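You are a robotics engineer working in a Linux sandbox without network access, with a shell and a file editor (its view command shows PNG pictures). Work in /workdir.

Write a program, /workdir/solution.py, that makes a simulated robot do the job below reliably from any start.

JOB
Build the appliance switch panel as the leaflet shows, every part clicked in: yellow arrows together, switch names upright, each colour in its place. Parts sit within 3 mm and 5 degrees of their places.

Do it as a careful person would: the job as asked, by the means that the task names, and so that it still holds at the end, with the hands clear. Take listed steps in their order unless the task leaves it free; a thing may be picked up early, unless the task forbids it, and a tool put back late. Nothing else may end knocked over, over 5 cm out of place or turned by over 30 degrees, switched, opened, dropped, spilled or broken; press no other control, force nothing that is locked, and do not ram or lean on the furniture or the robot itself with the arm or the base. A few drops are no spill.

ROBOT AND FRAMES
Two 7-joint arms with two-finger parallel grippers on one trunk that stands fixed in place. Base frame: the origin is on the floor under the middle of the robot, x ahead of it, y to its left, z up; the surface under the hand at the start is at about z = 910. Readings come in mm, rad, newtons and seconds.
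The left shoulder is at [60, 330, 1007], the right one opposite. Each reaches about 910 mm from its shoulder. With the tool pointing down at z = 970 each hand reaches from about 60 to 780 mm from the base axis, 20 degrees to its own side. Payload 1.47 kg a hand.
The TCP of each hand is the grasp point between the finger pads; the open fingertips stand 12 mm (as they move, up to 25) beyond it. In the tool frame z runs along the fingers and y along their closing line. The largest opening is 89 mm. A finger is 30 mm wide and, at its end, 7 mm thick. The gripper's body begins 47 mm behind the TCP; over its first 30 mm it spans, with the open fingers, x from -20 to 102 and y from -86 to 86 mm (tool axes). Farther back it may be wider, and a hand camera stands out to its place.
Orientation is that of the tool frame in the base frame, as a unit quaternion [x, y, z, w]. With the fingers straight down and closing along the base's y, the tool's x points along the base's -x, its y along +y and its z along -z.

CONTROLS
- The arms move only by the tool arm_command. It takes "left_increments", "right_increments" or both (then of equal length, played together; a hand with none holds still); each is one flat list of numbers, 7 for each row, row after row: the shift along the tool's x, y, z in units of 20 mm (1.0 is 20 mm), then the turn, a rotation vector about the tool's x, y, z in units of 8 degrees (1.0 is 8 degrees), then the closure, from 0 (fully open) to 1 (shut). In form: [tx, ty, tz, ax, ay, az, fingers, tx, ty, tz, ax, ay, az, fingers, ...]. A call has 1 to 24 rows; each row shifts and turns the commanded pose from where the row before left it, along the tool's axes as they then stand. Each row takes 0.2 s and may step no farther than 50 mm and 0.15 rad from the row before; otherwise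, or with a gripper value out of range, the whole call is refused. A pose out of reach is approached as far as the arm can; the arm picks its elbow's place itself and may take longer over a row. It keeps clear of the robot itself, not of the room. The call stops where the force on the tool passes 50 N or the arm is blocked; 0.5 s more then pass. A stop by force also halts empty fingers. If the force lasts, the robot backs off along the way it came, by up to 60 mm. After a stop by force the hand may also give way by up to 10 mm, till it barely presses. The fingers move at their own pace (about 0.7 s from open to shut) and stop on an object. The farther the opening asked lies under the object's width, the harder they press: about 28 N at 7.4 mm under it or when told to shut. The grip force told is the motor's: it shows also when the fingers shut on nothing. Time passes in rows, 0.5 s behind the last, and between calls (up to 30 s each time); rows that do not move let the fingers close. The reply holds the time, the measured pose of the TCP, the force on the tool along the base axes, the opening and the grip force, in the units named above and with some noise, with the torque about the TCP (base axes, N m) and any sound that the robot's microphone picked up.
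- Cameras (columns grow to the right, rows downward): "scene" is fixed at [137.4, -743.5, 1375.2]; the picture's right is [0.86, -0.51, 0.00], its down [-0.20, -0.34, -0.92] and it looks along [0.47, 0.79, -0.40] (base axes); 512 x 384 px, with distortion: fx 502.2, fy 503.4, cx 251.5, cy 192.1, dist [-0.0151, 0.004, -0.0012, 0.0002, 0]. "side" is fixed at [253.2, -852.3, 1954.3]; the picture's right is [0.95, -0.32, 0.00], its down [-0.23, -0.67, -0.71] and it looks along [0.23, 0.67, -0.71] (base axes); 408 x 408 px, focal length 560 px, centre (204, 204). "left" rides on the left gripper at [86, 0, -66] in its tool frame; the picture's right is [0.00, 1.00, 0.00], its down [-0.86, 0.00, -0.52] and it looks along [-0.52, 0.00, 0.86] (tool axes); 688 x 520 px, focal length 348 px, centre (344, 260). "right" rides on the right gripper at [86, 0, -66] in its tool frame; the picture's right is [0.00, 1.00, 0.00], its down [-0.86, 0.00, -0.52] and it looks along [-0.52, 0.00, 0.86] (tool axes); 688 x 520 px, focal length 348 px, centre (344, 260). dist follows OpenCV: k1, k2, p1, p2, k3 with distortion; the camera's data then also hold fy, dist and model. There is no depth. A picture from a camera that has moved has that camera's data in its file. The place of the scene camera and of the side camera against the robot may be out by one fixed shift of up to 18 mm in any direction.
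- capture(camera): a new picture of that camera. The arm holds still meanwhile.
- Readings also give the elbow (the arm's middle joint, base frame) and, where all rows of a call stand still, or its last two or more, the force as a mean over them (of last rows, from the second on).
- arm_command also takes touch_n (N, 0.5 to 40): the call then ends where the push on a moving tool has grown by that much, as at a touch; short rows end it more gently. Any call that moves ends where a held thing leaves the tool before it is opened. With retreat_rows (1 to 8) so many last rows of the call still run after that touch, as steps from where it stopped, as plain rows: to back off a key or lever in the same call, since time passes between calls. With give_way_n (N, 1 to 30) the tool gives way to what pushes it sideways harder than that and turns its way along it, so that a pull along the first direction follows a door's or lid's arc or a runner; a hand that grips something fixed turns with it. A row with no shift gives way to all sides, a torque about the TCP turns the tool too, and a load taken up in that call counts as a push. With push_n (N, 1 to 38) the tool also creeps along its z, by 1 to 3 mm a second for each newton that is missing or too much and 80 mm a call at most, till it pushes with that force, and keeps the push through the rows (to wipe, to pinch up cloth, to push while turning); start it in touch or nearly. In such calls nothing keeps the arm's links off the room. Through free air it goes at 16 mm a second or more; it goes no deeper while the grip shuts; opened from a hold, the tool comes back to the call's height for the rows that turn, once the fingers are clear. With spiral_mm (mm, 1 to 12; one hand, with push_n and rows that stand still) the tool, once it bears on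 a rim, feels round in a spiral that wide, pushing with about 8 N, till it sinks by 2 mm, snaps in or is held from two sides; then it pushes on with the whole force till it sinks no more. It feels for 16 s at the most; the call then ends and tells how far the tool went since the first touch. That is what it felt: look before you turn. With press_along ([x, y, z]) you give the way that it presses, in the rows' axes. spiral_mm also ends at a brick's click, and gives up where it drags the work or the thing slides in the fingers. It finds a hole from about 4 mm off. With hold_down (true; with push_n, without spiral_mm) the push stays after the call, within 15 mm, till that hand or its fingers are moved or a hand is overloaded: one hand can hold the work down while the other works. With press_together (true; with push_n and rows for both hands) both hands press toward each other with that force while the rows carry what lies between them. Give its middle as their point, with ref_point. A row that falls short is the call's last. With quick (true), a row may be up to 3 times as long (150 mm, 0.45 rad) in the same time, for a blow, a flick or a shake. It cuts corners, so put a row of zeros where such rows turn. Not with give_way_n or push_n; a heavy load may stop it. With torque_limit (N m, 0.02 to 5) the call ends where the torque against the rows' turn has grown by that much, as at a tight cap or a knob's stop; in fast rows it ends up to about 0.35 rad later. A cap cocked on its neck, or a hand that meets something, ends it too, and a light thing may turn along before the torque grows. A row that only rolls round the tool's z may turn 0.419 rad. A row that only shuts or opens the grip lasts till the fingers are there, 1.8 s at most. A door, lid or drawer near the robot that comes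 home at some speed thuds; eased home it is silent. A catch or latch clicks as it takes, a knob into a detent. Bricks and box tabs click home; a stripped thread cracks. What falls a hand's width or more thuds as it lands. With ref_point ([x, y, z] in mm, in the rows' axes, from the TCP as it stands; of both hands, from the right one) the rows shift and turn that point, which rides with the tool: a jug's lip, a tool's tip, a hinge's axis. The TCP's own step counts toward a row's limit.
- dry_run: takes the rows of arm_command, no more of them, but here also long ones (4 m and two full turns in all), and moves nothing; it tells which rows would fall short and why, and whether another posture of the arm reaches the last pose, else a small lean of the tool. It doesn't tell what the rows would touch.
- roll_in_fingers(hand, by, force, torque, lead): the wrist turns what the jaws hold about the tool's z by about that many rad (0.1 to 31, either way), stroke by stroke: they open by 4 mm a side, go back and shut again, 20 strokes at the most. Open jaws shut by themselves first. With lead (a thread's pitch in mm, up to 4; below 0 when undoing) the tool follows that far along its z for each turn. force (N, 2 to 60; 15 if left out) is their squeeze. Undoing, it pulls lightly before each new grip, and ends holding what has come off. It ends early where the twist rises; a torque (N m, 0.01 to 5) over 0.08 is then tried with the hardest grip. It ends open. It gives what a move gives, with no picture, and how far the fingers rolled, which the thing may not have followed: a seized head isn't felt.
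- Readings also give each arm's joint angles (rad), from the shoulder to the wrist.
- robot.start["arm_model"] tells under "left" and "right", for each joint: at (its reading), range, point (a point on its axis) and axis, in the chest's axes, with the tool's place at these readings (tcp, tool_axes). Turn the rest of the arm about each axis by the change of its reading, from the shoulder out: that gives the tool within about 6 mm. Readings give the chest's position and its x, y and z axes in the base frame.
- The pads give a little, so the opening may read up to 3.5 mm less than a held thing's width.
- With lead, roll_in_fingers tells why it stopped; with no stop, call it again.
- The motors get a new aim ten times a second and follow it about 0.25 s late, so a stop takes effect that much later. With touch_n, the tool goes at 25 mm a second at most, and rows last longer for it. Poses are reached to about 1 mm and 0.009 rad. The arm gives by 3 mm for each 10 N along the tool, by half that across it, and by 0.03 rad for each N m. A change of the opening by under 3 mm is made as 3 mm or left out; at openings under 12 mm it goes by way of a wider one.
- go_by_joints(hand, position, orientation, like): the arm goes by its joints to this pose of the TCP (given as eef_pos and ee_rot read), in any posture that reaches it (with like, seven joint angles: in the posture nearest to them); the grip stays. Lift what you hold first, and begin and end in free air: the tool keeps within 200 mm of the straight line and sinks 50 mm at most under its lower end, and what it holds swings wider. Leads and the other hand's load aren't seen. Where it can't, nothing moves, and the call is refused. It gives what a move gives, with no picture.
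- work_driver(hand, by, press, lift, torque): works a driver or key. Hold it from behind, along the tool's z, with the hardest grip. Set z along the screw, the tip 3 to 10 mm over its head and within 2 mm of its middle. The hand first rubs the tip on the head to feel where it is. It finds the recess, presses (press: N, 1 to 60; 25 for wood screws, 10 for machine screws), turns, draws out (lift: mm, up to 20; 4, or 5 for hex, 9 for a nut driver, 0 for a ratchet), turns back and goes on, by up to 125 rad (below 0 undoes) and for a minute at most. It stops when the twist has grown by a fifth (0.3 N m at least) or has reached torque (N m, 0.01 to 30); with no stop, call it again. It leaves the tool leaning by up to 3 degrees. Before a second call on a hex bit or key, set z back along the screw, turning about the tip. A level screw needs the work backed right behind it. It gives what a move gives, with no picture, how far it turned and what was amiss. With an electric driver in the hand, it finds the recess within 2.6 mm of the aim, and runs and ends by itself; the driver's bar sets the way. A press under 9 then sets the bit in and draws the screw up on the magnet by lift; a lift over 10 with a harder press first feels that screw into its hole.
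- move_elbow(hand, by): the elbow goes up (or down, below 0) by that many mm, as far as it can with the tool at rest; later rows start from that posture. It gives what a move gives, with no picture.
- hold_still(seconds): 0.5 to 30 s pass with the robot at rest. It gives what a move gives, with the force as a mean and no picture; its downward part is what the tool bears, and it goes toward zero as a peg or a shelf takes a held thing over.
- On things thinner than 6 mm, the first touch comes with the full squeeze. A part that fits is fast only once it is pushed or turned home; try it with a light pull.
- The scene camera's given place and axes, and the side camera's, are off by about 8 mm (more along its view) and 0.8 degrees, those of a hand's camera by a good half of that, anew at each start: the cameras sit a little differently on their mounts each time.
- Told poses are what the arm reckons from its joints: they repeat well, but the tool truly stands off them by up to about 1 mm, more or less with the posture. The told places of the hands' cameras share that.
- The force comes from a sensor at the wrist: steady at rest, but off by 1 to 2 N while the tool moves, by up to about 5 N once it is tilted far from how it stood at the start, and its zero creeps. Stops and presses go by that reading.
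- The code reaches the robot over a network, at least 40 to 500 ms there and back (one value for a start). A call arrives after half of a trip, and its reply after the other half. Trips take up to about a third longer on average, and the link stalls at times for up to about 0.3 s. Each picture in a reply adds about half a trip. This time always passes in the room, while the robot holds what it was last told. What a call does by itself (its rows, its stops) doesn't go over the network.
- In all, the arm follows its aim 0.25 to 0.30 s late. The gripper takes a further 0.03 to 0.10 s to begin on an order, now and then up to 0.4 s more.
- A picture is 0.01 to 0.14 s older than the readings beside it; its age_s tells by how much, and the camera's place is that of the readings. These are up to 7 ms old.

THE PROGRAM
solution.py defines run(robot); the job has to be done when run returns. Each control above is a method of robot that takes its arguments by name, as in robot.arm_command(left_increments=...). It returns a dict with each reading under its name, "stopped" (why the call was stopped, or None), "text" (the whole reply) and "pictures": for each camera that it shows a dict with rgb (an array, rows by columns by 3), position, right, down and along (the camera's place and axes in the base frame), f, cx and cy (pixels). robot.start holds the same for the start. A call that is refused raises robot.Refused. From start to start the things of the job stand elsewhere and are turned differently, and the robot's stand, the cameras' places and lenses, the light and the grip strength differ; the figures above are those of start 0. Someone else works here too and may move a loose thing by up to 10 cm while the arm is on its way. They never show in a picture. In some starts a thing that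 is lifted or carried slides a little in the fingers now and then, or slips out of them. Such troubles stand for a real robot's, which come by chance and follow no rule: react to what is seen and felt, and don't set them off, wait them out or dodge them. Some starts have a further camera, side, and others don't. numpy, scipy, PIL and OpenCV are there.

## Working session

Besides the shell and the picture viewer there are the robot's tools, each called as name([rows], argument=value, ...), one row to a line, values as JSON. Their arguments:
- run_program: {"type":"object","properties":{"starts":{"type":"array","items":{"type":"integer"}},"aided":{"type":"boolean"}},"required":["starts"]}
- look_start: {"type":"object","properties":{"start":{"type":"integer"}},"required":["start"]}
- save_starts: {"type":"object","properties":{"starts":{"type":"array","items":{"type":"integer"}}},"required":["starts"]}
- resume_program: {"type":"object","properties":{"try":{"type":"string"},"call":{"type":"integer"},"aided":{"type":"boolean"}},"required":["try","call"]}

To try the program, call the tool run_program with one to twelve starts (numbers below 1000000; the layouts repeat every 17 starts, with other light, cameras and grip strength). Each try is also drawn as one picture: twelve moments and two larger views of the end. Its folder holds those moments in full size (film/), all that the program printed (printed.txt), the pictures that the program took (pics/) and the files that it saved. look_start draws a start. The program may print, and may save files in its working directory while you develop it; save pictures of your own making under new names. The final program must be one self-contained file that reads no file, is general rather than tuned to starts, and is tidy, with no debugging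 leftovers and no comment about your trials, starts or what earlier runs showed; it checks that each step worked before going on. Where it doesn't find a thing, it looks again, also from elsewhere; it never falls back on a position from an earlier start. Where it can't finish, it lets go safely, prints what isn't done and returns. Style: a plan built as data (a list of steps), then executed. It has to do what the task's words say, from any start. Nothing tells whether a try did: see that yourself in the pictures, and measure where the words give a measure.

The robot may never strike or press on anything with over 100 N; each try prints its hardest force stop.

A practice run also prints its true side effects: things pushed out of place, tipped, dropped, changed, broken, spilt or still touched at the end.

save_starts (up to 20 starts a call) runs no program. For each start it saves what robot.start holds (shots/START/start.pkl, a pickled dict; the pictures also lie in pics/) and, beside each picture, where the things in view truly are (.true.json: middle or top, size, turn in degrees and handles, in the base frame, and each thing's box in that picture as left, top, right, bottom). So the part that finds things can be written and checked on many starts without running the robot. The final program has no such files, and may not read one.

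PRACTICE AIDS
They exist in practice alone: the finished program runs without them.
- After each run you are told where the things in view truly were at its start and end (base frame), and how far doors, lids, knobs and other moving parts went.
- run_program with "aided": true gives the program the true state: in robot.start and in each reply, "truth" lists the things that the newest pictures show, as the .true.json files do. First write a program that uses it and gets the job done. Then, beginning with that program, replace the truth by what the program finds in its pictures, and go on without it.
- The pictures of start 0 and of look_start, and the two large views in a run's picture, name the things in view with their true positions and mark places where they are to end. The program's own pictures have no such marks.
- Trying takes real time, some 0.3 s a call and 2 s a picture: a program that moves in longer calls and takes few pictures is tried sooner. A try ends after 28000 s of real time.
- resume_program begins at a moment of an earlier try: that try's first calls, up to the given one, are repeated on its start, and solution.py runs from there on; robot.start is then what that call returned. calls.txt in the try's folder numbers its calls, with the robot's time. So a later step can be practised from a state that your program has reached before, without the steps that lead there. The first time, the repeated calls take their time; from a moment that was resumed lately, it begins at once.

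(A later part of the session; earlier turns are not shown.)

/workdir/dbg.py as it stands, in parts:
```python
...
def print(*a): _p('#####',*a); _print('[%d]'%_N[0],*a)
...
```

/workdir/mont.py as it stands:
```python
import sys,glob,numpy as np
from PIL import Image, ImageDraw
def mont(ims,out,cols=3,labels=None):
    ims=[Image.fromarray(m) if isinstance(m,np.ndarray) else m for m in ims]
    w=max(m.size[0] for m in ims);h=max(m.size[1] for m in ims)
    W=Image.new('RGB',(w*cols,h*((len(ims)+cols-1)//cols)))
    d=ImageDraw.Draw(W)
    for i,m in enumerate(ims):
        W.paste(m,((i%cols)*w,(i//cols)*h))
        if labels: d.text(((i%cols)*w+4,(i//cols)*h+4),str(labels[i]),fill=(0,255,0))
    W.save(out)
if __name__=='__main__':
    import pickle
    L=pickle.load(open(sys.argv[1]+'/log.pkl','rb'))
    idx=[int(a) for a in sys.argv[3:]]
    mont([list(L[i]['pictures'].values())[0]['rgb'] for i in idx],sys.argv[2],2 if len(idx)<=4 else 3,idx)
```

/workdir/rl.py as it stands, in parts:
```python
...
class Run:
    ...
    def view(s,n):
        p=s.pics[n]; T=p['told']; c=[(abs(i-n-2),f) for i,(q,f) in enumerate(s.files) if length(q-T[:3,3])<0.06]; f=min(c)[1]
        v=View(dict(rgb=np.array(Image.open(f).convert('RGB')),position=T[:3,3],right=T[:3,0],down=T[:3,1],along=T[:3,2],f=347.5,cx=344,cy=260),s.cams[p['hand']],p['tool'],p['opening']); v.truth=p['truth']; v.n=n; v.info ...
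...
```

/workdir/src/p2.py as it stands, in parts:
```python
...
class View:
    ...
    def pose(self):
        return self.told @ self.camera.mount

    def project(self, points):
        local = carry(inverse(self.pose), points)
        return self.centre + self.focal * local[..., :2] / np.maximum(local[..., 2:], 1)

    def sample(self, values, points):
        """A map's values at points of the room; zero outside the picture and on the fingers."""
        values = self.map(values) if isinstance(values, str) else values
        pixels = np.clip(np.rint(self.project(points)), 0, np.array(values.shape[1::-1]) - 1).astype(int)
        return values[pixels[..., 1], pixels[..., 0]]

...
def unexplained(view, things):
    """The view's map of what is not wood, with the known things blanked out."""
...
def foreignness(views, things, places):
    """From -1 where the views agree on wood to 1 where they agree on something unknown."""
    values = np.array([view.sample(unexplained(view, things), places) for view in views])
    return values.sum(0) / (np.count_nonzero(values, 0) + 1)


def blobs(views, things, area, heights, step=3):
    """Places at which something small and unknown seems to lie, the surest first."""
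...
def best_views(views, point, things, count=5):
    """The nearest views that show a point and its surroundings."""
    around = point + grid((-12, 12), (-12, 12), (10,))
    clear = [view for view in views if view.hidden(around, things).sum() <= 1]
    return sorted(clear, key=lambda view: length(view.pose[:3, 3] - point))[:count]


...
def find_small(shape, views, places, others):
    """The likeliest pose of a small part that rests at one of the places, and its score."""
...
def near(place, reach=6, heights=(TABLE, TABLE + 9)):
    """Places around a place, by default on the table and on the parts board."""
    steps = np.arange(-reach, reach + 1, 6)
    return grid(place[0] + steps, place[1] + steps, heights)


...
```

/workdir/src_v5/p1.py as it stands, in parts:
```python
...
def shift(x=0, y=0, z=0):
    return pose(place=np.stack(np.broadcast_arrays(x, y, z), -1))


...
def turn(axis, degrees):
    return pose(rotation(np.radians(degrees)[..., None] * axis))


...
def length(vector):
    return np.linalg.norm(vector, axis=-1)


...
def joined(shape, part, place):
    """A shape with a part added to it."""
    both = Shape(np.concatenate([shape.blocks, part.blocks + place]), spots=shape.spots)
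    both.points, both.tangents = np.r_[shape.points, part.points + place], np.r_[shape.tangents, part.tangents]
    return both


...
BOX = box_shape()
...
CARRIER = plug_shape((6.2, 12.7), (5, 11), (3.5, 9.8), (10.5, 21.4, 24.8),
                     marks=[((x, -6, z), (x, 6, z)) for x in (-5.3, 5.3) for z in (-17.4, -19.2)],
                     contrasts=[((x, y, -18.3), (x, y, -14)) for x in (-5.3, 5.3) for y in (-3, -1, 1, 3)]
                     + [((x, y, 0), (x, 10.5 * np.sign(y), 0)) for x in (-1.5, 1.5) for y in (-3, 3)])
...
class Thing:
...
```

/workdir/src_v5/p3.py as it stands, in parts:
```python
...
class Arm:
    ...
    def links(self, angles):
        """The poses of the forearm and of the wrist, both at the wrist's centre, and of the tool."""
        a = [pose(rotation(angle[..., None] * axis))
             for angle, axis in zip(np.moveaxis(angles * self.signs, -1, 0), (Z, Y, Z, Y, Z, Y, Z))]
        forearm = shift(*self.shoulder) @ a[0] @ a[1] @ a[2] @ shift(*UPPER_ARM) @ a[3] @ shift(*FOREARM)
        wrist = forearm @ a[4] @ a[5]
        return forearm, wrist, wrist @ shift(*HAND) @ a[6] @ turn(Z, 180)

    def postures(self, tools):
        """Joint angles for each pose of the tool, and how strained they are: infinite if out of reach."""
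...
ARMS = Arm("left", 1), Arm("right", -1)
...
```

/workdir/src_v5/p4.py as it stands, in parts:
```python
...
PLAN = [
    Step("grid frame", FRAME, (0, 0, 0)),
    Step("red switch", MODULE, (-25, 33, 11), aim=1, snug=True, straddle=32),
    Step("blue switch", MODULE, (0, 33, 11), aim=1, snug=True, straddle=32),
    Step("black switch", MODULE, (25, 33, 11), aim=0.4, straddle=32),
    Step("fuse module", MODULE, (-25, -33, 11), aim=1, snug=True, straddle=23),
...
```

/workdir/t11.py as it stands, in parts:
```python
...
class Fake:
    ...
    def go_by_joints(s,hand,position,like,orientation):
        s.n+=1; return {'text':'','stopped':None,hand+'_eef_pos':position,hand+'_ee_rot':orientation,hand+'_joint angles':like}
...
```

```bash
cd /workdir; grep -n "#####" runs/029_start69/dbg.txt | tail -9; awk '/brown fuse carrier is clicked/{f=1} f' runs/029_start69/dbg.txt | cut -c1-230 | sed -n 28,112p
```

```text
836:1725 ##### The brown fuse carrier is clicked in.
934:2019 ##### Setback: the black fuse carrier does not find its opening.
1050:2230 ##### Setback: the black fuse carrier is not to be seen.
1159:2395 ##### Setback: the black fuse carrier is not to be seen.
1263:2573 ##### Setback: the black fuse carrier is not to be seen.
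1369:2761 ##### Setback: the black fuse carrier is not to be seen.
1477:2930 ##### Setback: the black fuse carrier is not to be seen.
1587:3094 ##### Setback: the black fuse carrier is not to be seen.
1592:3103 ##### Not done: black fuse carrier, red fuse carrier.
1766     c664 l arm 8 {'touch_n': 2.5} [588.1 164.8 953.4] F [0.1 0.7 0.6] o 26.0 left hand): the force on the tool changed by as much as was asked; the c  
1768     c665 l arm 2  [588.2 164.9 953.4] F [0.1 0.6 0.2] o 38.7   
1769     c666 l arm 4  [587.8 165.3 998.7] F [0.1 0.6 0.2] o 38.7   
1770     c667 PIC 104
1770 inspect black fuse carrier
1771     c668 l go_   [ 563.7  141.7 1087.6] F [0.2 1.1 0.3] o 38.7   dq 0.01
1773     c669 l go_   [ 560.2  119.3 1049.7] F [0.4 1.5 0. ] o 38.7   dq 0.01
1774     c670 l go_   [575.2 115.  999.8] F [0.5 1.5 0.2] o 38.7   dq 0.03
1775     c671 l arm 2  [575.3 115.5 999.6] F [0.4 1.  0.3] o 88.9   
1776     c672 PIC 105
1777   -> black fuse carrier True red 0.24 [591.5 142.8 931.3] z [-0.01, 0.04, 1.0] agr [75.4 95.3] TRUE black fuse carrier d[-0.5 -1.2  0.3] tilt 2/0 yaw -81.4/99.0
1777 next_move black fuse carrier black fuse carrier
1777   MOVE black fuse carrier HOME left cost 1.0 w 26/38  tilt -8 -> -6 [ 568.2  -68.1 1025.8]
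1777 pick black fuse carrier
1778     c673 l arm 2  [575.3 115.5 999.6] F [0.5 1.1 0.1] o 38.5   
1779     c674 l go_   [ 590.6  146.3 1007.7] F [0.3 0.8 0.1] o 38.5   dq 0.06
1780     c675 PIC 106
1780   align pick [-0.3  0.4 -0.1  0.  -0.   0.1] agr 0.95 TRUE black fuse carrier d[-0.8 -0.9  0.1] tilt 2/0 yaw -81.3/99.0
1781     c676 l arm 2  [590.3 147.  996.6] F [0.5 0.7 0.4] o 38.5   
1783     c677 l arm 14 {'touch_n': 6} [590.9 147.7 962.1] F [0.4 0.7 0.3] o 38.5   
1784     c678 l arm 1  [590.9 147.7 962.6] F [0.3 0.8 0.4] o 38.5   
1785     c679 l arm 1  [590.4 146.9 962.7] F [0.4 0.7 0.4] o 38.5   
1786     c680 l arm 2  [590.4 146.9 962.7] F [0.4 0.6 0.5] o 26.0   
1788     c681 l arm 4  [ 589.4  147.1 1007.4] F [0.3 0.7 0.1] o 26.0   
1788 insert black fuse carrier black fuse carrier
1790     c682 l go_   [ 536.7  -41.1 1138.2] F [0.4 0.7 0.2] o 26.0   dq 0.00
1793     c683 l go_   [ 567.6  -64.9 1079.9] F [0.6 0.9 0.5] o 26.0   dq 0.01
1794     c684 PIC 107
1796   panel [ 6.   8.4 -0.2  0.  -0.  -1.6] agr 0.94 TRUE back box block d[-0.9 -1.4  0.1] tilt 0/0 yaw -90.6/-91.0
1801     c685 l arm 3  [ 596.   -58.4 1073.3] F [0.5 0.4 0.1] o 26.0   
1807     c686 l arm 16 {'push_n': 5} [ 595.7  -58.1 1058.9] F [ 1.1 -0.1  4.5] o 26.0   
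1810     c687 l arm 1  [ 596.7  -58.6 1062.4] F [0.1 0.6 0.7] o 26.0   
1810   felt [0.2 0.  1.5]
1812     c688 l arm 3  [ 575.4  -57.3 1064.5] F [0.6 0.8 0.2] o 26.0   
1814     c689 l arm 1  [ 575.4  -57.4 1064.2] F [0.5 0.8 0.2] o 26.0   
1815     c690 l arm 1  [ 576.4  -57.9 1064.4] F [0.5 0.7 0.3] o 26.0   
1817     c691 l arm 1  [ 576.4  -57.8 1064.6] F [0.5 0.8 0.2] o 26.0   
1819     c692 l arm 15 {'push_n': 5} [ 577.1  -58.1 1059.6] F [0.5 0.9 0.5] o 26.0   
1839     c693 l arm 2 {'push_n': 10, 'spiral_mm': 4} [ 578.1  -58.8 1059.1] F [0.1 0.7 3.2] o 26.0   
1842     c694 l arm 5 {'push_n': 1} [ 578.2  -58.8 1059.1] F [0.3 0.8 1. ] o 26.0   
1844     c695 l arm 3  [ 574.   -56.  1079.7] F [0.5 0.9 0.3] o 26.0   
1844     c696 PIC 108
1845   panel [ 0.4 -0.1  0.2  0.2 -0.   0.1] agr 0.92 TRUE back box block d[-0.5 -1.3  0.3] tilt 0/0 yaw -90.5/-91.0
1848     c697 l arm 3  [ 597.6  -56.4 1075.7] F [0.4 0.8 0.6] o 26.0   
1855     c698 l arm 16 {'push_n': 5} [ 597.5  -56.  1058.8] F [0.4 0.5 4.7] o 26.0   
1857     c699 l arm 1  [ 597.2  -56.2 1062.6] F [0.3 0.8 1.6] o 26.0   
1857   felt [-0.   0.  -0.3]
1859     c700 l arm 3  [ 578.2  -57.1 1064.7] F [0.5 1.2 0. ] o 26.0   
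1862     c701 l arm 1  [ 576.7  -57.9 1065.1] F [0.2 0.8 0.2] o 26.0   
1864     c702 l arm 1  [ 576.8  -57.8 1064.9] F [0.3 0.9 0.2] o 26.0   
1866     c703 l arm 1  [ 575.9  -57.5 1064.9] F [0.4 1.  0.3] o 26.0   
1869     c704 l arm 15 {'push_n': 5} [ 576.8  -58.1 1062.7] F [0.5 0.9 0.3] o 26.0   
1896     c705 l arm 2 {'push_n': 10, 'spiral_mm': 6} [ 577.8  -58.8 1060.4] F [0.2 0.6 0.4] o 26.0   
1920     c706 l arm 2 {'push_n': 10, 'spiral_mm': 6} [ 579.   -59.4 1059.2] F [0.3 0.7 3. ] o 26.0   
1923     c707 l arm 5 {'push_n': 1} [ 579.   -59.3 1059.9] F [0.3 0.7 0.4] o 26.0   
1926     c708 l arm 3  [ 574.1  -56.9 1079.7] F [0.4 0.6 0.2] o 26.0   
1927     c709 PIC 109
1927   panel [-0.1 -0.1 -0.1  0.  -0.  -0.1] agr 0.91 TRUE back box block d[-0.6 -1.4  0.2] tilt 0/0 yaw -90.5/-91.0
1932     c710 l arm 3  [ 596.7  -55.7 1074.4] F [0.2 0.8 0.3] o 26.0   
1940     c711 l arm 16 {'push_n': 5} [ 596.8  -55.3 1058.9] F [0.8 0.6 4.8] o 26.0   
1942     c712 l arm 1  [ 596.6  -55.7 1061.7] F [0.4 0.8 0.2] o 26.0   
1942   felt [ 0.  -0.   0.2]
1944     c713 l arm 3  [ 576.5  -57.3 1066.2] F [0.9 1.  0.7] o 26.0   
1945     c714 l arm 1  [ 576.5  -58.4 1065.4] F [0.4 0.7 0.4] o 26.0   
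1947     c715 l arm 1  [ 576.5  -58.5 1065.4] F [0.4 0.7 0.3] o 26.0   
1948     c716 l arm 1  [ 575.9  -56.8 1065.3] F [0.4 0.6 0.4] o 26.0   
1951     c717 l arm 15 {'push_n': 5} [ 577.5  -58.  1060.5] F [0.5 0.7 0.4] o 26.0   
1976     c718 l arm 2 {'push_n': 10, 'spiral_mm': 8} [ 578.3  -58.5 1058.8] F [0.6 0.8 2.8] o 26.0   
2012     c719 l arm 2 {'push_n': 10, 'spiral_mm': 8} [ 583.8  -59.2 1058.7] F [-2.3 -1.8  8.6] o 26.0  ['the left tool went since the first touch: [5.4, -0.6, -0.1]'] 
2016     c720 l arm 5 {'push_n': 1} [ 585.9  -58.4 1059.5] F [0.3 0.7 0.4] o 26.0   
2019     c721 l arm 3  [ 574.1  -55.5 1080.1] F [0.5 0.7 0.4] o 26.0   
2019 ##### Setback: the black fuse carrier does not find its opening.
2019 let_go
2022     c722 l arm 3  [ 573.6  -55.4 1107.9] F [0.4 0.8 0.4] o 26.0   
2022 set_down black fuse carrier
2024     c723 l go_   [ 622.2   49.4 1077.4] F [0.4 1.1 1.2] o 26.0   dq 0.02
2027     c724 l go_   [ 590.5  147.5 1009. ] F [0.7 0.9 0.5] o 26.0   dq 0.05
2028     c725 PIC 110
2028   hold [-0.3 -0.3 -1.   0.2 -1.3 -0.1] agr 0.78 TRUE black fuse carrier d[ 0.1 -1.8 -0.5] tilt 3/1 yaw -81.4/99.0
2030     c726 l arm 3  [590.4 146.4 974.5] F [0.3 0.7 0.5] o 26.0   
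2034     c727 l arm 8 {'touch_n': 2.5} [591.  146.4 962.7] F [0.4 0.7 1.1] o 26.0 left hand): the force on the tool changed by as much as was asked; the c  
2036     c728 l arm 2  [591.  146.5 962.7] F [0.3 0.7 0.7] o 38.0   
2037     c729 l arm 4  [ 590.2  146.7 1007.9] F [0.4 0.8 0.5] o 38.0   
2037     c730 PIC 111
2039     c731 l arm 2  [ 590.3  146.7 1007.9] F [0.4 0.8 0.4] o 88.4   
```

```bash
cd /workdir; awk '/does not find its opening/{f=1} f' runs/029_start69/dbg.txt | grep -v " c[0-9]* [lr] \| PIC " | cut -c1-230 | head -50; diff -rq src src_v5
```

```text
2019 ##### Setback: the black fuse carrier does not find its opening.
2019 let_go
2022 set_down black fuse carrier
2028   hold [-0.3 -0.3 -1.   0.2 -1.3 -0.1] agr 0.78 TRUE black fuse carrier d[ 0.1 -1.8 -0.5] tilt 3/1 yaw -81.4/99.0
2176 interpret
2185   mounts [array([ 1. ,  2.5,  6.4, -0.3,  0.2,  0.1]), array([-2.1,  3.2, -2.2, -0.1,  0.1, -0.1])] spots 327
2185     [605.  -61.1 972.6] -90 0.92 TRUE back box block d[-1.  -0.1  0.6] tilt 0/0 yaw -89.6/-90.0
2185    red fuse carrier [611.  376.9 917.2] 29 0.83 TRUE red fuse carrier d[-0.  -0.1  0.2] tilt 90/81 yaw 29.3/121.0
2185     [615.7 -65.9 921.3] -89 1.00 
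2185     [ 973.5  -44.9 1023.4] -87 0.88 
2185 search black fuse carrier
2213   found [('red fuse carrier', array([611. , 376.9, 917.2]))]
2213 inspect red fuse carrier
2230   -> red fuse carrier True red 1.21 [611.5 376.9 917.3] z [0.5, -0.86, 0.11] agr [95.1 82.4] TRUE red fuse carrier d[ 0.5 -0.1  0.3] tilt 84/81 yaw -49.2/121.0
2230 ##### Setback: the black fuse carrier is not to be seen.
2230 let_go
2345 interpret
2354   mounts [array([ 1. ,  2.5,  6.4, -0.3,  0.2,  0.1]), array([-2.1,  3.2, -2.2, -0.1,  0.1, -0.1])] spots 327
2354     [605.  -61.2 972.6] -90 0.90 TRUE back box block d[-1.  -0.2  0.6] tilt 0/0 yaw -89.6/-90.0
2354    red fuse carrier [610.9 376.9 916. ] -44 0.81 TRUE red fuse carrier d[-0.1 -0.1 -1. ] tilt 87/81 yaw -43.6/121.0
2354     [615.7 -65.9 921.3] -89 0.94 
2354     [ 973.5  -44.9 1023.4] -87 0.90 
2354 search black fuse carrier
2380   found [('red fuse carrier', array([610.9, 376.9, 916. ]))]
2380 inspect red fuse carrier
2395   -> red fuse carrier True red 1.28 [611.  377.  916.9] z [0.54, -0.83, 0.13] agr [96.8 68.9] TRUE red fuse carrier d[-0.   0.  -0.1] tilt 83/81 yaw -71.8/121.0
2395 ##### Setback: the black fuse carrier is not to be seen.
2395 let_go
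2519 interpret
2529   mounts [array([ 1. ,  2.5,  6.4, -0.3,  0.2,  0.1]), array([-2.1,  3.2, -2.2, -0.1,  0.1, -0.1])] spots 327
2529     [604.9 -61.2 972.5] -90 0.91 TRUE back box block d[-1.1 -0.2  0.5] tilt 0/0 yaw -89.6/-90.0
2529    red fuse carrier [611.2 376.8 916.8] -37 0.83 TRUE red fuse carrier d[ 0.2 -0.2 -0.2] tilt 84/81 yaw -36.5/121.0
2529     [615.7 -65.9 921.3] -89 1.00 
2529     [ 973.5  -44.9 1023.4] -87 0.87 
2529 search black fuse carrier
2553   found [('red fuse carrier', array([611.2, 376.8, 916.8]))]
2553 inspect red fuse carrier
2573   -> red fuse carrier True red 1.36 [611.  377.1 917.4] z [0.52, -0.84, 0.12] agr [87.1 83.8] TRUE red fuse carrier d[0.  0.1 0.4] tilt 83/81 yaw -55.5/121.0
2573 ##### Setback: the black fuse carrier is not to be seen.
2573 let_go
2707 interpret
2716   mounts [array([ 1. ,  2.5,  6.4, -0.3,  0.2,  0.1]), array([-2.1,  3.2, -2.2, -0.1,  0.1, -0.1])] spots 327
2716     [604.9 -61.2 972.6] -90 0.90 TRUE back box block d[-1.1 -0.2  0.6] tilt 0/0 yaw -89.6/-90.0
2716    red fuse carrier [611.1 376.6 917.3] -21 0.86 TRUE red fuse carrier d[ 0.1 -0.4  0.3] tilt 89/81 yaw -21.0/121.0
2716     [615.7 -65.9 921.3] -89 0.97 
2716     [ 973.5  -44.9 1023.4] -87 0.88 
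2716 search black fuse carrier
2740   found [('red fuse carrier', array([611.1, 376.6, 917.3]))]
2740 inspect red fuse carrier
2761   -> red fuse carrier True red 1.21 [611.6 376.9 917.7] z [0.49, -0.86, 0.11] agr [83.6 85.1] TRUE red fuse carrier d[ 0.6 -0.1  0.7] tilt 84/81 yaw -47.0/121.0
```

```bash
cd /workdir; sed -n '684,708p' runs/029_start69/calls.txt | cut -c1-330; python3 - <<'E'
from rl import *
R=Run('029_start69')
for n in(100,101,107,108):
    p=R.pics[n]; T=p['tool']; a,c=ARMS[0].postures(T[None]); print(n,p['hand'],T[:3,3],T[:3,0].round(2).tolist(),T[:3,2].round(2).tolist(),a.round(2).tolist(),c, length(ARMS[0].links(a)[1][0,:3,3]-ARMS[0].shoulder))
print([ (p['n'],p['hand'][0]) for p in R.pics[110:142]])
E
ls runs/029_start69/pics | sed -n '215,222p'; cat runs/029_start69/pics/$(ls runs/029_start69/pics | grep -v true | grep json | sed -n 112p) | head -c 900
```

```text
684 1120.5 s arm_command
685 1124.3 s arm_command
686 1126.0 s arm_command
687 1127.4 s arm_command
688 1128.3 s arm_command
689 1129.3 s arm_command
690 1130.2 s arm_command
691 1131.4 s arm_command
692 1144.1 s arm_command
693 1145.8 s arm_command
694 1147.0 s arm_command
695 1147.2 s capture
696 1148.8 s arm_command
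697 1152.7 s arm_command
698 1153.6 s arm_command
699 1155.0 s arm_command
700 1156.3 s arm_command
701 1157.2 s arm_command
702 1158.2 s arm_command
703 1159.3 s arm_command
704 1171.9 s arm_command
705 1184.6 s arm_command
706 1186.3 s arm_command
707 1187.5 s arm_command
708 1187.7 s capture
100 left [ 621.5  279.2 1006.8] [0.98, -0.19, -0.09] [-0.09, 0.05, -1.0] [[-0.2, 0.41, 0.4, 1.4, -0.19, 1.45, 0.02]] [0.] 569.8022011333239
101 left [ 567.8  -39.5 1078.4] [-0.02, 0.99, -0.11] [-0.0, -0.11, -0.99] [[0.42, 0.56, 0.29, 0.99, -0.06, 1.54, 2.25]] [0.2] 620.5223385275419
107 left [ 567.6  -64.9 1079.9] [-0.02, 0.99, -0.11] [0.0, -0.11, -0.99] [[0.5, 0.65, 0.25, 0.84, -0.07, 1.59, 2.29]] [0.5] 632.9861834301581
108 left [ 574.   -56.  1079.7] [0.01, 0.99, -0.1] [-0.0, -0.1, -0.99] [[0.49, 0.66, 0.25, 0.81, -0.07, 1.62, 2.24]] [0.6] 635.3334426091465
[(110, 'l'), (111, 'l'), (112, 'l'), (113, 'l'), (114, 'l'), (115, 'l'), (116, 'l'), (117, 'l'), (118, 'l'), (119, 'l'), (120, 'l'), (121, 'l'), (122, 'l'), (123, 'l'), (124, 'l'), (125, 'l'), (126, 'r'), (127, 'r'), (128, 'r'), (129, 'r'), (130, 'r'), (131, 'r'), (132, 'r'), (133, 'r'), (134, 'r'), (135, 'r'), (136, 'r'), (137, 'r'), (138, 'r'), (139, 'r'), (140, 'r'), (141, 'r')]
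1212_left.json
1212_left.png
1216_right.json
1216_right.png
1218_right.json
1218_right.png
1221_right.json
1221_right.png
{"position": [426.9, -535.2, 1191.6], "right": [0.0011, -1.0, 0.0002], "down": [-1.0, -0.0011, 0.005], "along": [-0.005, -0.0002, -1.0], "f": 347.5, "cx": 344.0, "cy": 260.0, "age_s": 0.028}
```

```bash
cd /workdir; export OMP_NUM_THREADS=1 OPENBLAS_NUM_THREADS=1; cat > t48.py <<'E'
from rl import *
R=Run('029_start69'); V=[R.view(i) for i in range(112,140)]
P=np.array([592,145,931.]); panel=Thing(BOX,shift(605.5,-61,1004)@turn(Z,-89.6))
for s in PLAN[:9]: panel.shape=joined(panel.shape,s.shape,np.array(s.seat))
known=[panel]
B=blobs(V,known,((190,860),(-630,550)),(8,17)); print(len(B),[b[:2] for b in B if length(b[:2]-P[:2])<60])
for z in(918,927,936,940): print(z,foreignness(V,known,np.array([[592,145,z]])),np.array([v.sample(unexplained(v,known),np.array([[592,145.,z]]))[0] for v in V]))
sh=best_views(V,P,known); t,s=find_small(CARRIER,sh,near(P),known); print(t.middle,t.pose[:3,2],s)
ims=[]
for v in V:
    q=v.project(P[None])[0].astype(int)
    if 40<q[0]<648 and 40<q[1]<480: ims.append(cv2.resize(v.rgb[q[1]-40:q[1]+40,q[0]-40:q[0]+40],None,fx=2.5,fy=2.5))
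n=len(ims)//6*6; cv2.imwrite('v/m.png',np.vstack([np.hstack(ims[i:i+6]) for i in range(0,n,6)])[...,::-1])
E
python3 t48.py
```

```text
7 []
918 [-0.6] [-0.  -0.  -0.7 -0.  -0.  -0.  -1.  -0.7  0.  -1.  -0.8 -1.   1.   0.  -0.  -0.   0.  -0.  -0.  -0.  -0.   0.  -0.  -1.   0.   0.   0.   0. ]
927 [0.3] [-0.  -0.   1.  -0.  -0.  -0.  -0.   1.   0.   0.5  1.  -1.   1.   0.  -0.  -0.   0.  -0.  -0.  -0.  -0.   0.  -0.  -1.   0.   0.   0.   0. ]
936 [0.9] [-0. -0.  1. -0. -0. -0. -0.  1.  0.  1.  1.  1.  1.  0. -0. -0.  0. -0. -0. -0. -0.  0.  0.  1.  0.  0.  0.  0.]
940 [0.8] [-0.  -0.   1.  -0.  -0.  -0.  -0.   1.   0.   1.   1.   1.   1.   0.  -0.  -0.   0.  -0.  -0.  -0.  -0.   0.   0.   0.4  0.   0.   0.   0. ]
[591.4 144.  931.2] [-0.  0.  1.] 0.8282833120801992
```

View /workdir/v/m.png

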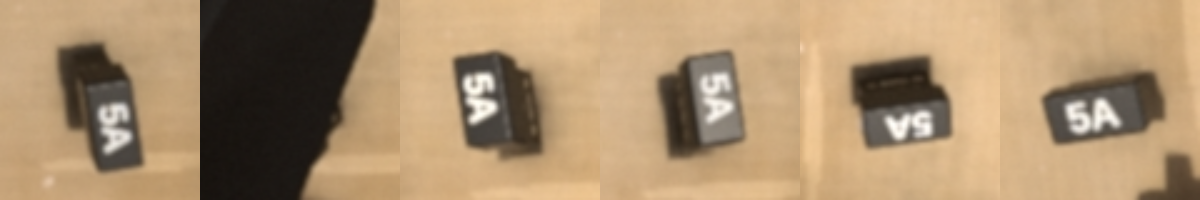

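```bash
cd /workdir; f(){ grep -n -B$3 -A$4 "$2" runs/029_start$1/dbg.txt | cut -c1-215; echo ------; }; f 73 "Setback" 14 0; f 83 "Setback" 9 0; f 79 "left the fingers" 18 12; ls runs/029_start69 | grep -v ov_; head -c 600 runs/029_start69/calls.txt
```

```text
667-1435     c505 l go_   [511.7 182.6 998. ] F [-0.2  1.5  0.1] o 37.9   dq 0.05
668-1436     c506 PIC 89
669-1436   hold [ 0.6  0.4 -0.1 -0.1 -0.2  0.1] agr 1.00 TRUE fuse module d[ 0.4  0.5 -0.2] tilt 0/0 yaw -80.1/100.0
670-1438     c507 l arm 3  [511.9 183.2 965.6] F [0.  1.7 0.3] o 37.9   
671-1443     c508 l arm 9 {'touch_n': 2.5} [512.3 182.1 952.4] F [-0.2  1.9  0.8] o 37.9 left hand): the force on the tool changed by as much as was asked; the c  
672-1446     c509 l arm 2  [512.3 182.  952.4] F [-0.1  1.6  0.5] o 52.1   
673-1448     c510 l arm 4  [512.6 182.  997.9] F [-0.4  1.7  0.3] o 52.1   
674-1448     c511 PIC 90
675-1448 inspect fuse module
676-1450     c512 l go_   [ 512.5  182.2 1107.6] F [-0.1  1.7  0.3] o 52.1   dq 0.02
677-1452     c513 l go_   [552.3 186.8 997.8] F [ 0.3 -1.1  0.5] o 52.1   dq 0.00
678-1453     c514 l arm 2  [552.3 187.5 997.7] F [ 0.3 -1.   0.6] o 88.8   
679-1454     c515 PIC 91
680-1455   -> fuse module True  [516.2 159.4 938. ] z [-0.04, -0.02, 1.0] agr [90.4 25. ] TRUE fuse module d[-64.8  30.4   1. ] tilt 3/0 yaw -79.9/93.0
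681:1455 ##### Setback: the fuse module is not where it was.
------
141- 286 inspect 
142- 288     c111 r go_   [ 279.5 -480.  1230.2] F [-0.3 -0.5  0.1] o 88.9   dq 0.07
143- 291     c112 l go_   [ 619.2  301.3 1002.2] F [0.3 0.1 0.6] o 39.6   dq 0.06
144- 292     c113 l arm 2  [ 618.7  302.  1001.6] F [0.3 0.  0. ] o 88.9   
145- 293     c114 PIC 32
146- 295     c115 l go_   [ 618.2  363.7 1037.7] F [ 0.2  0.4 -0.3] o 88.9   dq 0.02
147- 296     c116 l go_   [618.4 363.8 987.8] F [ 0.1  0.4 -0.1] o 88.9   dq 0.02
148- 297     c117 PIC 33
149- 297   ->  False  [615.4 301.6 933.4] z [0.98, -0.15, -0.15] agr [33.8 50.7] TRUE red switch module d[  4.4 -67.7  11.1] tilt 99/90 yaw -109.7/-179.0
150: 297 ##### Setback: the part is not where it was.
------
204- 495   align pick [-0.3 -0.1 -0.   0.1  0.1 -0.2] agr 1.00 TRUE red switch module d[0.3 0.4 0.4] tilt 2/0 yaw 100.0/100.0
205- 497     c161 l arm 2  [ 464.2  275.4 1005.7] F [ 0.5 -0.2 -0.1] o 50.1   
206- 502     c162 l arm 14 {'touch_n': 6} [464.2 275.  971. ] F [ 0.7 -0.1  0.2] o 50.1   
207- 507     c163 l arm 2  [464.1 275.  970.8] F [ 0.6 -0.1  0.3] o 38.1   
208- 511     c164 l arm 4  [ 463.6  275.2 1015.7] F [ 0.4 -0.4 -0.1] o 38.1   
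209- 511 insert red switch red switch
210- 514     c165 l go_   [ 463.6  274.6 1066.2] F [ 0.3  0.  -0.2] o 38.1   dq 0.02
211- 520     c166 l go_   [ 500.8  215.5 1088.1] F [ 0.8 -0.5  0.1] o 38.1   dq 0.01
212- 525     c167 l go_   [ 530.8  148.  1086.5] F [ 0.8 -0.2  0. ] o 38.1   dq 0.03
213- 530     c168 l go_   [ 553.5   92.  1086.2] F [ 1.  -0.3 -0.3] o 38.1   dq 0.04
214- 532     c169 PIC 39
215- 532   hold [-0.1  0.1  0.3 -0.3 -1.   0.1] agr 0.97 TRUE red switch module d[ 0.2  1.1 -0.7] tilt 1/2 yaw -83.7/-84.0
216- 532   panel [-1.2  0.1 -0.2 -0.   0.  -0.1] agr 0.97 TRUE back box block d[-0.8  1.1 -0.3] tilt 0/0 yaw -83.6/-84.0
217- 536     c170 l arm 2  [ 553.5   90.8 1070.6] F [ 0.3 -0.2 -0.7] o 38.1   
218- 538     c171 l arm 1  [ 553.4   90.8 1070.5] F [ 0.4 -0.1 -0.4] o 38.1   
219- 541     c172 l arm 1  [ 552.4   91.1 1070.6] F [ 0.4 -0.6 -0.3] o 38.1   
220- 543     c173 l arm 1  [ 553.    90.9 1070.4] F [ 0.5 -0.2 -0.5] o 38.1   
221- 550     c174 l arm 24 {'push_n': 5} [ 553.9   90.1 1042.4] F [ 0.8 -0.4  3.8] o 0.0 (left hand): the held thing left the tool; the commanded pose is now the  
222: 550 ##### The red switch left the fingers over its seat.
223- 553     c175 l arm 3  [ 552.6   90.  1069. ] F [ 0.9 -0.2  0. ] o 0.0   
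224- 553 press red switch red switch
225- 556     c176 l arm 2  [ 552.6   89.8 1069.3] F [ 0.7 -0.4 -0.1] o 32.1   
226- 557     c177 l go_   [ 552.4   95.8 1083.4] F [ 0.6 -0.1  0. ] o 32.1   dq 0.00
227- 562     c178 l arm 12 {'touch_n': 5} [ 552.    96.7 1054.6] F [ 0.5 -0.3  0.1] o 32.1   
228- 568     c179 l arm 14 {'push_n': 6} [ 552.7   96.7 1039.1] F [-0.9  0.4  6. ] o 32.1   
229- 573     c180 l arm 5 {'push_n': 8} [ 552.5   96.7 1039.1] F [ 0.2 -0.2  7.3] o 32.1   
230- 578     c181 l arm 5 {'push_n': 13} [ 552.7   96.4 1038.8] F [-1.   0.8 12.4] o 32.4   
231- 585     c182 l arm 5 {'push_n': 18} [ 551.6   96.  1038.8] F [-5.1  1.2 17.2] o 26.7  ['heard: snap'] 
232- 591     c183 l arm 5 {'push_n': 1} [ 552.4   96.8 1038.2] F [ 0.7 -0.8  1. ] o 32.1   
233- 593     c184 l arm 3  [ 552.2   97.1 1072.7] F [ 0.4  0.  -0.3] o 32.1   
234- 593 ##### The red switch is clicked in.
------
calls.txt
dbg.txt
film
film.png
pics
pics.pkl
printed.txt
solution.py
1 2.2 s go_by_joints
2 4.4 s go_by_joints
3 6.6 s go_by_joints
4 6.8 s capture
5 8.8 s go_by_joints
6 10.8 s go_by_joints
7 10.9 s capture
8 12.8 s go_by_joints
9 14.5 s go_by_joints
10 14.7 s capture
11 16.3 s go_by_joints
12 18.0 s go_by_joints
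13 18.1 s capture
14 19.6 s go_by_joints
15 21.2 s go_by_joints
16 21.3 s capture
17 22.9 s go_by_joints
18 23.0 s capture
19 25.6 s go_by_joints
20 25.7 s capture
21 27.6 s go_by_joints
22 30.0 s go_by_joints
23 30.1 s capture
24 32.2 s go_by_joints
25 32.3 s capture
26 34.2 s go_by_joints
27 36.1 s go_by_joints
28 36.2 s capture
29 38.3 s go_by_join
```

```bash
cd /workdir; for s in 72 81; do awk '/face plate is clicked/{f=1} /brown fuse carrier is clicked/{f=0} f' runs/029_start$s/dbg.txt | grep -v "go_ \| PIC " | cut -c1-200 | grep -v "c[0-9]* [lr] arm [0-9]*  \[" ; echo -----; done
```

```text
1728 ##### The face plate is clicked in.
1728 inspect brown fuse carrier
1746   -> brown fuse carrier True red 0.53 [585.2 472.9 917.1] z [-0.87, 0.46, 0.2] agr [93.7 90.5] TRUE brown fuse carrier d[0.2 0.9 0.1] tilt 79/81 yaw 147.9/-28.0
1746 inspect red fuse carrier
1754   -> red fuse carrier True red 1.24 [574.9 524.4 917.5] z [-0.46, -0.88, 0.13] agr [96.8 86.5] TRUE red fuse carrier d[-0.1  0.4  0.5] tilt 83/81 yaw -121.7/63.0
1754 inspect black fuse carrier
1760   -> black fuse carrier True red 0.22 [690.8 500.  917.1] z [0.97, 0.13, 0.2] agr [95.9 91.9] TRUE black fuse carrier d[-0.2 -0.   0.1] tilt 78/81 yaw 11.9/-172.0
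1760 next_move brown fuse carrier brown fuse carrier
1761   MOVE brown fuse carrier lying left cost 3.1 w 34/43 ROUGH tilt 0 -> 0 [ 515.4 -104.   928.3]
1761 pick brown fuse carrier
1768   align pick [ 0.3 -0.3 -0.  -0.  -0.   0.2] agr 0.83 TRUE brown fuse carrier d[0.5 0.7 0. ] tilt 79/81 yaw 148.2/-28.0
1772     c578 l arm 14 {'touch_n': 6} [584.9 480.  939.8] F [1.4 0.5 0.6] o 42.8   
1777 set_down brown fuse carrier
1795     c588 l arm 9 {'touch_n': 2.5} [ 524.8 -102.   949. ] F [1.2 0.4 0.5] o 32.8 left hand): the force on the tool changed by as much as was asked; the c  
1800 inspect brown fuse carrier
1805   -> brown fuse carrier True red 0.46 [ 526.1 -109.4  926. ] z [-0.88, 0.42, 0.21] agr [84.5 86.3] TRUE brown fuse carrier d[0.1 0.6 0. ] tilt 78/81 yaw 149.6/-27.0
1805 next_move brown fuse carrier brown fuse carrier
1809   MOVE brown fuse carrier up right cost 2.8 w 25/39  tilt 48 -> -30 [ 526.1 -109.7  943.9]
1809 pick brown fuse carrier
1828   align pick [ 0.2  0.3 -0.  -0.   0.  -0.4] agr 0.89 TRUE brown fuse carrier d[ 0.3  0.8 -0. ] tilt 78/81 yaw 149.3/-27.0
1832     c604 r arm 15 {'touch_n': 6} [ 512.3 -102.2  952. ] F [-0.4 -0.9 -1.2] o 39.5   
1837 set_down brown fuse carrier
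1848   hold [-0.3 -0.6 -0.4  0.1  1.  -0.1] agr 0.85 TRUE brown fuse carrier d[0.3 0.4 0.4] tilt 1/4 yaw 79.9/-99.0
1857     c612 r arm 8 {'touch_n': 2.5} [ 523.  -131.5  952.7] F [-0.4 -0.9 -0.3] o 26.0 right hand): the force on the tool changed by as much as was asked; the   
1865 inspect brown fuse carrier
1875   -> brown fuse carrier True red 0.46 [ 526.8 -109.7  931.7] z [0.01, 0.06, 1.0] agr [89.2 96.1] TRUE brown fuse carrier d[ 0.8 -0.7  0.7] tilt 3/0 yaw 80.6/-100.0
1875 next_move brown fuse carrier brown fuse carrier
1875   MOVE brown fuse carrier HOME left cost 0.0 w 26/38  tilt 3 -> -0 [ 507.4   54.3 1026.6]
1875 pick brown fuse carrier
1895   align pick [-0.5  0.2 -0.   0.1 -0.   0.1] agr 1.00 TRUE brown fuse carrier d[ 0.3 -0.4  0.7] tilt 3/0 yaw 80.7/-100.0
1902     c631 l arm 14 {'touch_n': 6} [ 526.  -108.1  962.3] F [1.5 0.3 0.5] o 38.1   
1911 insert brown fuse carrier brown fuse carrier
1924   panel [ 0.1  0.  -0.3 -0.1 -0.1  0.1] agr 0.99 TRUE back box block d[0.1 0.2 0.9] tilt 0/0 yaw -2.5/-3.0
1938     c641 l arm 16 {'push_n': 5} [ 509.1   87.3 1056.9] F [0.2 1.1 5.6] o 26.0   
1940   felt [ 0.  -0.   0.3]
1958     c647 l arm 15 {'push_n': 5} [ 507.1   53.6 1053.9] F [0.3 1.1 5.1] o 26.0   
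1997     c648 l arm 2 {'push_n': 10, 'spiral_mm': 4} [ 510.4   51.5 1048.5] F [2.1 4.7 7.7] o 26.0  ['the left tool went since the first touch: [3.5, -2.0, -5.4]'] 
2001     c649 l arm 5 {'push_n': 8} [ 510.4   51.5 1048.5] F [2.3 3.8 7.5] o 26.0   
2004     c650 l arm 5 {'push_n': 13} [ 510.4   51.6 1048.5] F [ 0.6  2.7 11.7] o 26.0   
2008     c651 l arm 5 {'push_n': 18} [ 510.4   51.6 1048.4] F [-1.   4.  17.5] o 26.0   
2011     c652 l arm 5 {'push_n': 22} [ 510.4   51.6 1048.1] F [-2.1  3.5 21.5] o 26.0   
2016     c653 l arm 5 {'push_n': 26} [ 510.5   51.8 1046.9] F [-1.8  3.6 25.5] o 26.0   
2020     c654 l arm 5 {'push_n': 30} [ 510.9   51.7 1042.9] F [ 0.   2.8 28. ] o 26.0  ['heard: snap'] 
2025     c655 l arm 5 {'push_n': 1} [ 510.6   52.  1042.8] F [ 6.2 -2.2  0.9] o 26.0   
2030 press brown fuse carrier brown fuse carrier
-----
1522 ##### The face plate is clicked in.
1522 inspect brown fuse carrier
1534   -> brown fuse carrier True red 0.55 [721.8 472.8 915.2] z [0.04, 0.99, 0.16] agr [94.5 93.2] TRUE brown fuse carrier d[-0.2 -0.2 -1.8] tilt 81/81 yaw 90.2/-92.0
1534 inspect red fuse carrier
1543   -> red fuse carrier True red 1.16 [573.2 517.2 915.6] z [-0.02, 0.98, 0.21] agr [100.   82.4] TRUE red fuse carrier d[ 0.2 -0.8 -1.4] tilt 78/81 yaw 96.8/-89.0
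1543 inspect black fuse carrier
1555   -> black fuse carrier True red 0.30 [681.4 427.5 925. ] z [0.05, 1.0, -0.0] agr [92.1 94.7] TRUE black fuse carrier d[-0.6 -0.5 -1. ] tilt 90/90 yaw -25.1/-94.0
1555 next_move brown fuse carrier brown fuse carrier
1555   MOVE brown fuse carrier lying left cost 3.2 w 25/39  tilt 24 -> 15 [ 578.5 -122.8  925.1]
1555 pick brown fuse carrier
1561   align pick [-0.3 -0.1  0.  -0.  -0.  -0. ] agr 0.91 TRUE brown fuse carrier d[-0.5 -0.3 -1.8] tilt 81/81 yaw 90.0/-92.0
1565     c602 l arm 15 {'touch_n': 6} [722.1 480.3 942.2] F [ 0.3  0.4 -0.6] o 39.1   
1572 set_down brown fuse carrier
1587   hold [ 0.4 -0.   0.3 -0.   1.1  0.1] agr 0.94 TRUE brown fuse carrier d[-0.5 -0.  -0.9] tilt 89/91 yaw -92.4/-36.0
1594     c613 l arm 8 {'touch_n': 2.5} [ 578.7 -124.   949.7] F [ 0.5 -0.4  0.4] o 26.0 left hand): the force on the tool changed by as much as was asked; the c  
1598 inspect brown fuse carrier
1606   -> brown fuse carrier True red 0.48 [ 576.1 -110.   924. ] z [0.18, -0.98, -0.04] agr [76.9 89.5] TRUE brown fuse carrier d[-0.9 -0.  -2. ] tilt 92/81 yaw 117.0/100.0
1606 next_move brown fuse carrier brown fuse carrier
1607   MOVE brown fuse carrier lying right cost 3.0 w 25/39  tilt -10 -> -8 [ 578.5 -122.8  925.1]
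1607 pick brown fuse carrier
1620   align pick [ 1.5  0.3 -0.  -0.  -0.   0.3] agr 0.76 TRUE brown fuse carrier d[ 0.5  0.2 -2.1] tilt 92/81 yaw 116.9/100.0
1623     c629 r arm 14 {'touch_n': 6} [ 577.6 -109.3  948.5] F [0.1 0.2 0.2] o 39.5   
1626 set_down brown fuse carrier
1628   hold [-0.9 -0.  -2.3  0.  -5.2  0. ] agr 0.71 TRUE brown fuse carrier d[0.1 0.7 2.6] tilt 96/79 yaw 99.7/103.0
1633     c635 r arm 9 {'touch_n': 2.5} [ 575.8 -107.5  950.2] F [0.  0.1 0.4] o 26.0 right hand): the force on the tool changed by as much as was asked; the   
1634     c636 r arm 6 {'touch_n': 2.5} [ 575.6 -107.5  950.2] F [-0.2  0.2  0.2] o 26.0 right hand): the force on the tool changed by as much as was asked; the   
1638 inspect brown fuse carrier
1646   -> brown fuse carrier True red 0.51 [ 577.  -112.6  927. ] z [0.18, -0.97, 0.14] agr [88.9 81.3] TRUE brown fuse carrier d[ 1.  -0.6  1. ] tilt 82/81 yaw -84.7/100.0
1646 next_move brown fuse carrier brown fuse carrier
1650   MOVE brown fuse carrier up right cost 2.3 w 25/39  tilt 59 -> -23 [ 576.4 -110.6  943.7]
1650 pick brown fuse carrier
1657   align pick [-0.5 -0.3 -0.1 -0.  -0.  -0.1] agr 0.91 TRUE brown fuse carrier d[ 0.5 -0.9  0.9] tilt 82/81 yaw -84.8/100.0
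1661     c651 r arm 15 {'touch_n': 6} [ 579.8 -131.7  948.4] F [0.6 0.1 0.4] o 39.1   
1664 set_down brown fuse carrier
1673   hold [ 0.5 -0.7 -0.8  0.2 -4.2 -0.1] agr 0.81 TRUE brown fuse carrier d[ 2.  -0.5  1. ] tilt 4/1 yaw 119.9/-59.0
1677     c660 r arm 9 {'touch_n': 2.5} [ 584.3 -126.2  955.7] F [0.2 0.4 0.3] o 26.0 right hand): the force on the tool changed by as much as was asked; the   
1680 inspect brown fuse carrier
1686   -> brown fuse carrier True red 0.49 [ 575.7 -110.6  932. ] z [-0.02, 0.03, 1.0] agr [89.4 87.5] TRUE brown fuse carrier d[0.7 0.4 1. ] tilt 2/0 yaw 120.4/-59.0
1686 next_move brown fuse carrier brown fuse carrier
1686   MOVE brown fuse carrier HOME left cost 0.5 w 26/38  tilt 8 -> 6 [ 546.8  123.8 1024.8]
1686 pick brown fuse carrier
1698   align pick [-0.7 -0.9 -0.1  0.   0.   0.1] agr 1.00 TRUE brown fuse carrier d[ 0.  -0.5  1. ] tilt 2/0 yaw 120.5/-59.0
1702     c680 l arm 15 {'touch_n': 6} [ 573.1 -108.8  963.5] F [ 0.5  0.1 -0.5] o 37.6   
1706 insert brown fuse carrier brown fuse carrier
1716   panel [ 0.3  0.2 -0.1  0.  -0.1 -0.3] agr 0.96 TRUE back box block d[-0.6  0.2 -0.7] tilt 0/0 yaw -89.4/-90.0
1726     c689 l arm 16 {'push_n': 5} [ 579.6  121.7 1058.6] F [0.  0.5 5. ] o 26.0   
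1727   felt [-0.2 -0.   2.2]
1734     c692 l arm 15 {'push_n': 5} [ 547.9  123.  1055.5] F [-0.4  2.5  4.9] o 26.0   
1764     c693 l arm 2 {'push_n': 10, 'spiral_mm': 4} [ 546.1  128.7 1050. ] F [-7.  -3.6  9.1] o 26.0  ['the left tool went since the first touch: [-1.8, 5.8, -5.4]'] 
1766     c694 l arm 5 {'push_n': 8} [ 546.   128.8 1050. ] F [-4.  -3.5  7.1] o 26.0   
1769     c695 l arm 5 {'push_n': 13} [ 545.9  128.8 1049.9] F [-4.2 -2.3 12.8] o 26.0   
1772     c696 l arm 5 {'push_n': 18} [ 545.7  128.8 1049.9] F [-4.  -1.1 18.2] o 26.0   
1775     c697 l arm 5 {'push_n': 22} [ 545.5  128.7 1045.6] F [ 0.2 -2.9 15.2] o 26.0  ['heard: snap'] 
1777     c698 l arm 5 {'push_n': 1} [ 545.4  129.1 1045.6] F [ 4.3 -5.1  0.7] o 26.0   
1780 press brown fuse carrier brown fuse carrier
-----
```

```bash
cd /workdir; cat > solution.py <<'E'
import numpy as np
from scipy.spatial.transform import Rotation
def run(robot):
    r=robot.start
    def show(t,r): print(t,r['left_eef_pos'],r['left_joint angles'],r.get('stopped'),'|',r['text'][:420].replace('\n',' / '))
    show('start',r)
    ax=Rotation.from_quat(r['left_ee_rot']).as_matrix(); c=1-0/89
    r=robot.arm_command(left_increments=[0,0,0,0,0,0,1.0]*15,push_n=5,press_along=(np.array([0,0,-1.])@ax).tolist()); show('push',r)
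    p=np.array(r['left_eef_pos']); 
    r=robot.arm_command(left_increments=[*(np.array([0,0,.3])@ax),0,0,0,1.0]*2); show('up',r)
    try:
        r=robot.go_by_joints(hand='left',position=[574.3,-56,1070.],orientation=r['left_ee_rot'],like=[0.49,0.66,0.25,0.85,-0.07,1.62,2.24]); show('joints',r)
    except robot.Refused as e: print('refused',e)
    r=robot.arm_command(left_increments=[0,0,0,0,0,0,1.0]*15,push_n=5,press_along=(np.array([0,0,-1.])@ax).tolist()); show('push',r)
E
sed -n '682,692p' runs/029_start69/calls.txt
```

```text
682 1117.2 s go_by_joints
683 1117.3 s capture
684 1120.5 s arm_command
685 1124.3 s arm_command
686 1126.0 s arm_command
687 1127.4 s arm_command
688 1128.3 s arm_command
689 1129.3 s arm_command
690 1130.2 s arm_command
691 1131.4 s arm_command
692 1144.1 s arm_command
```

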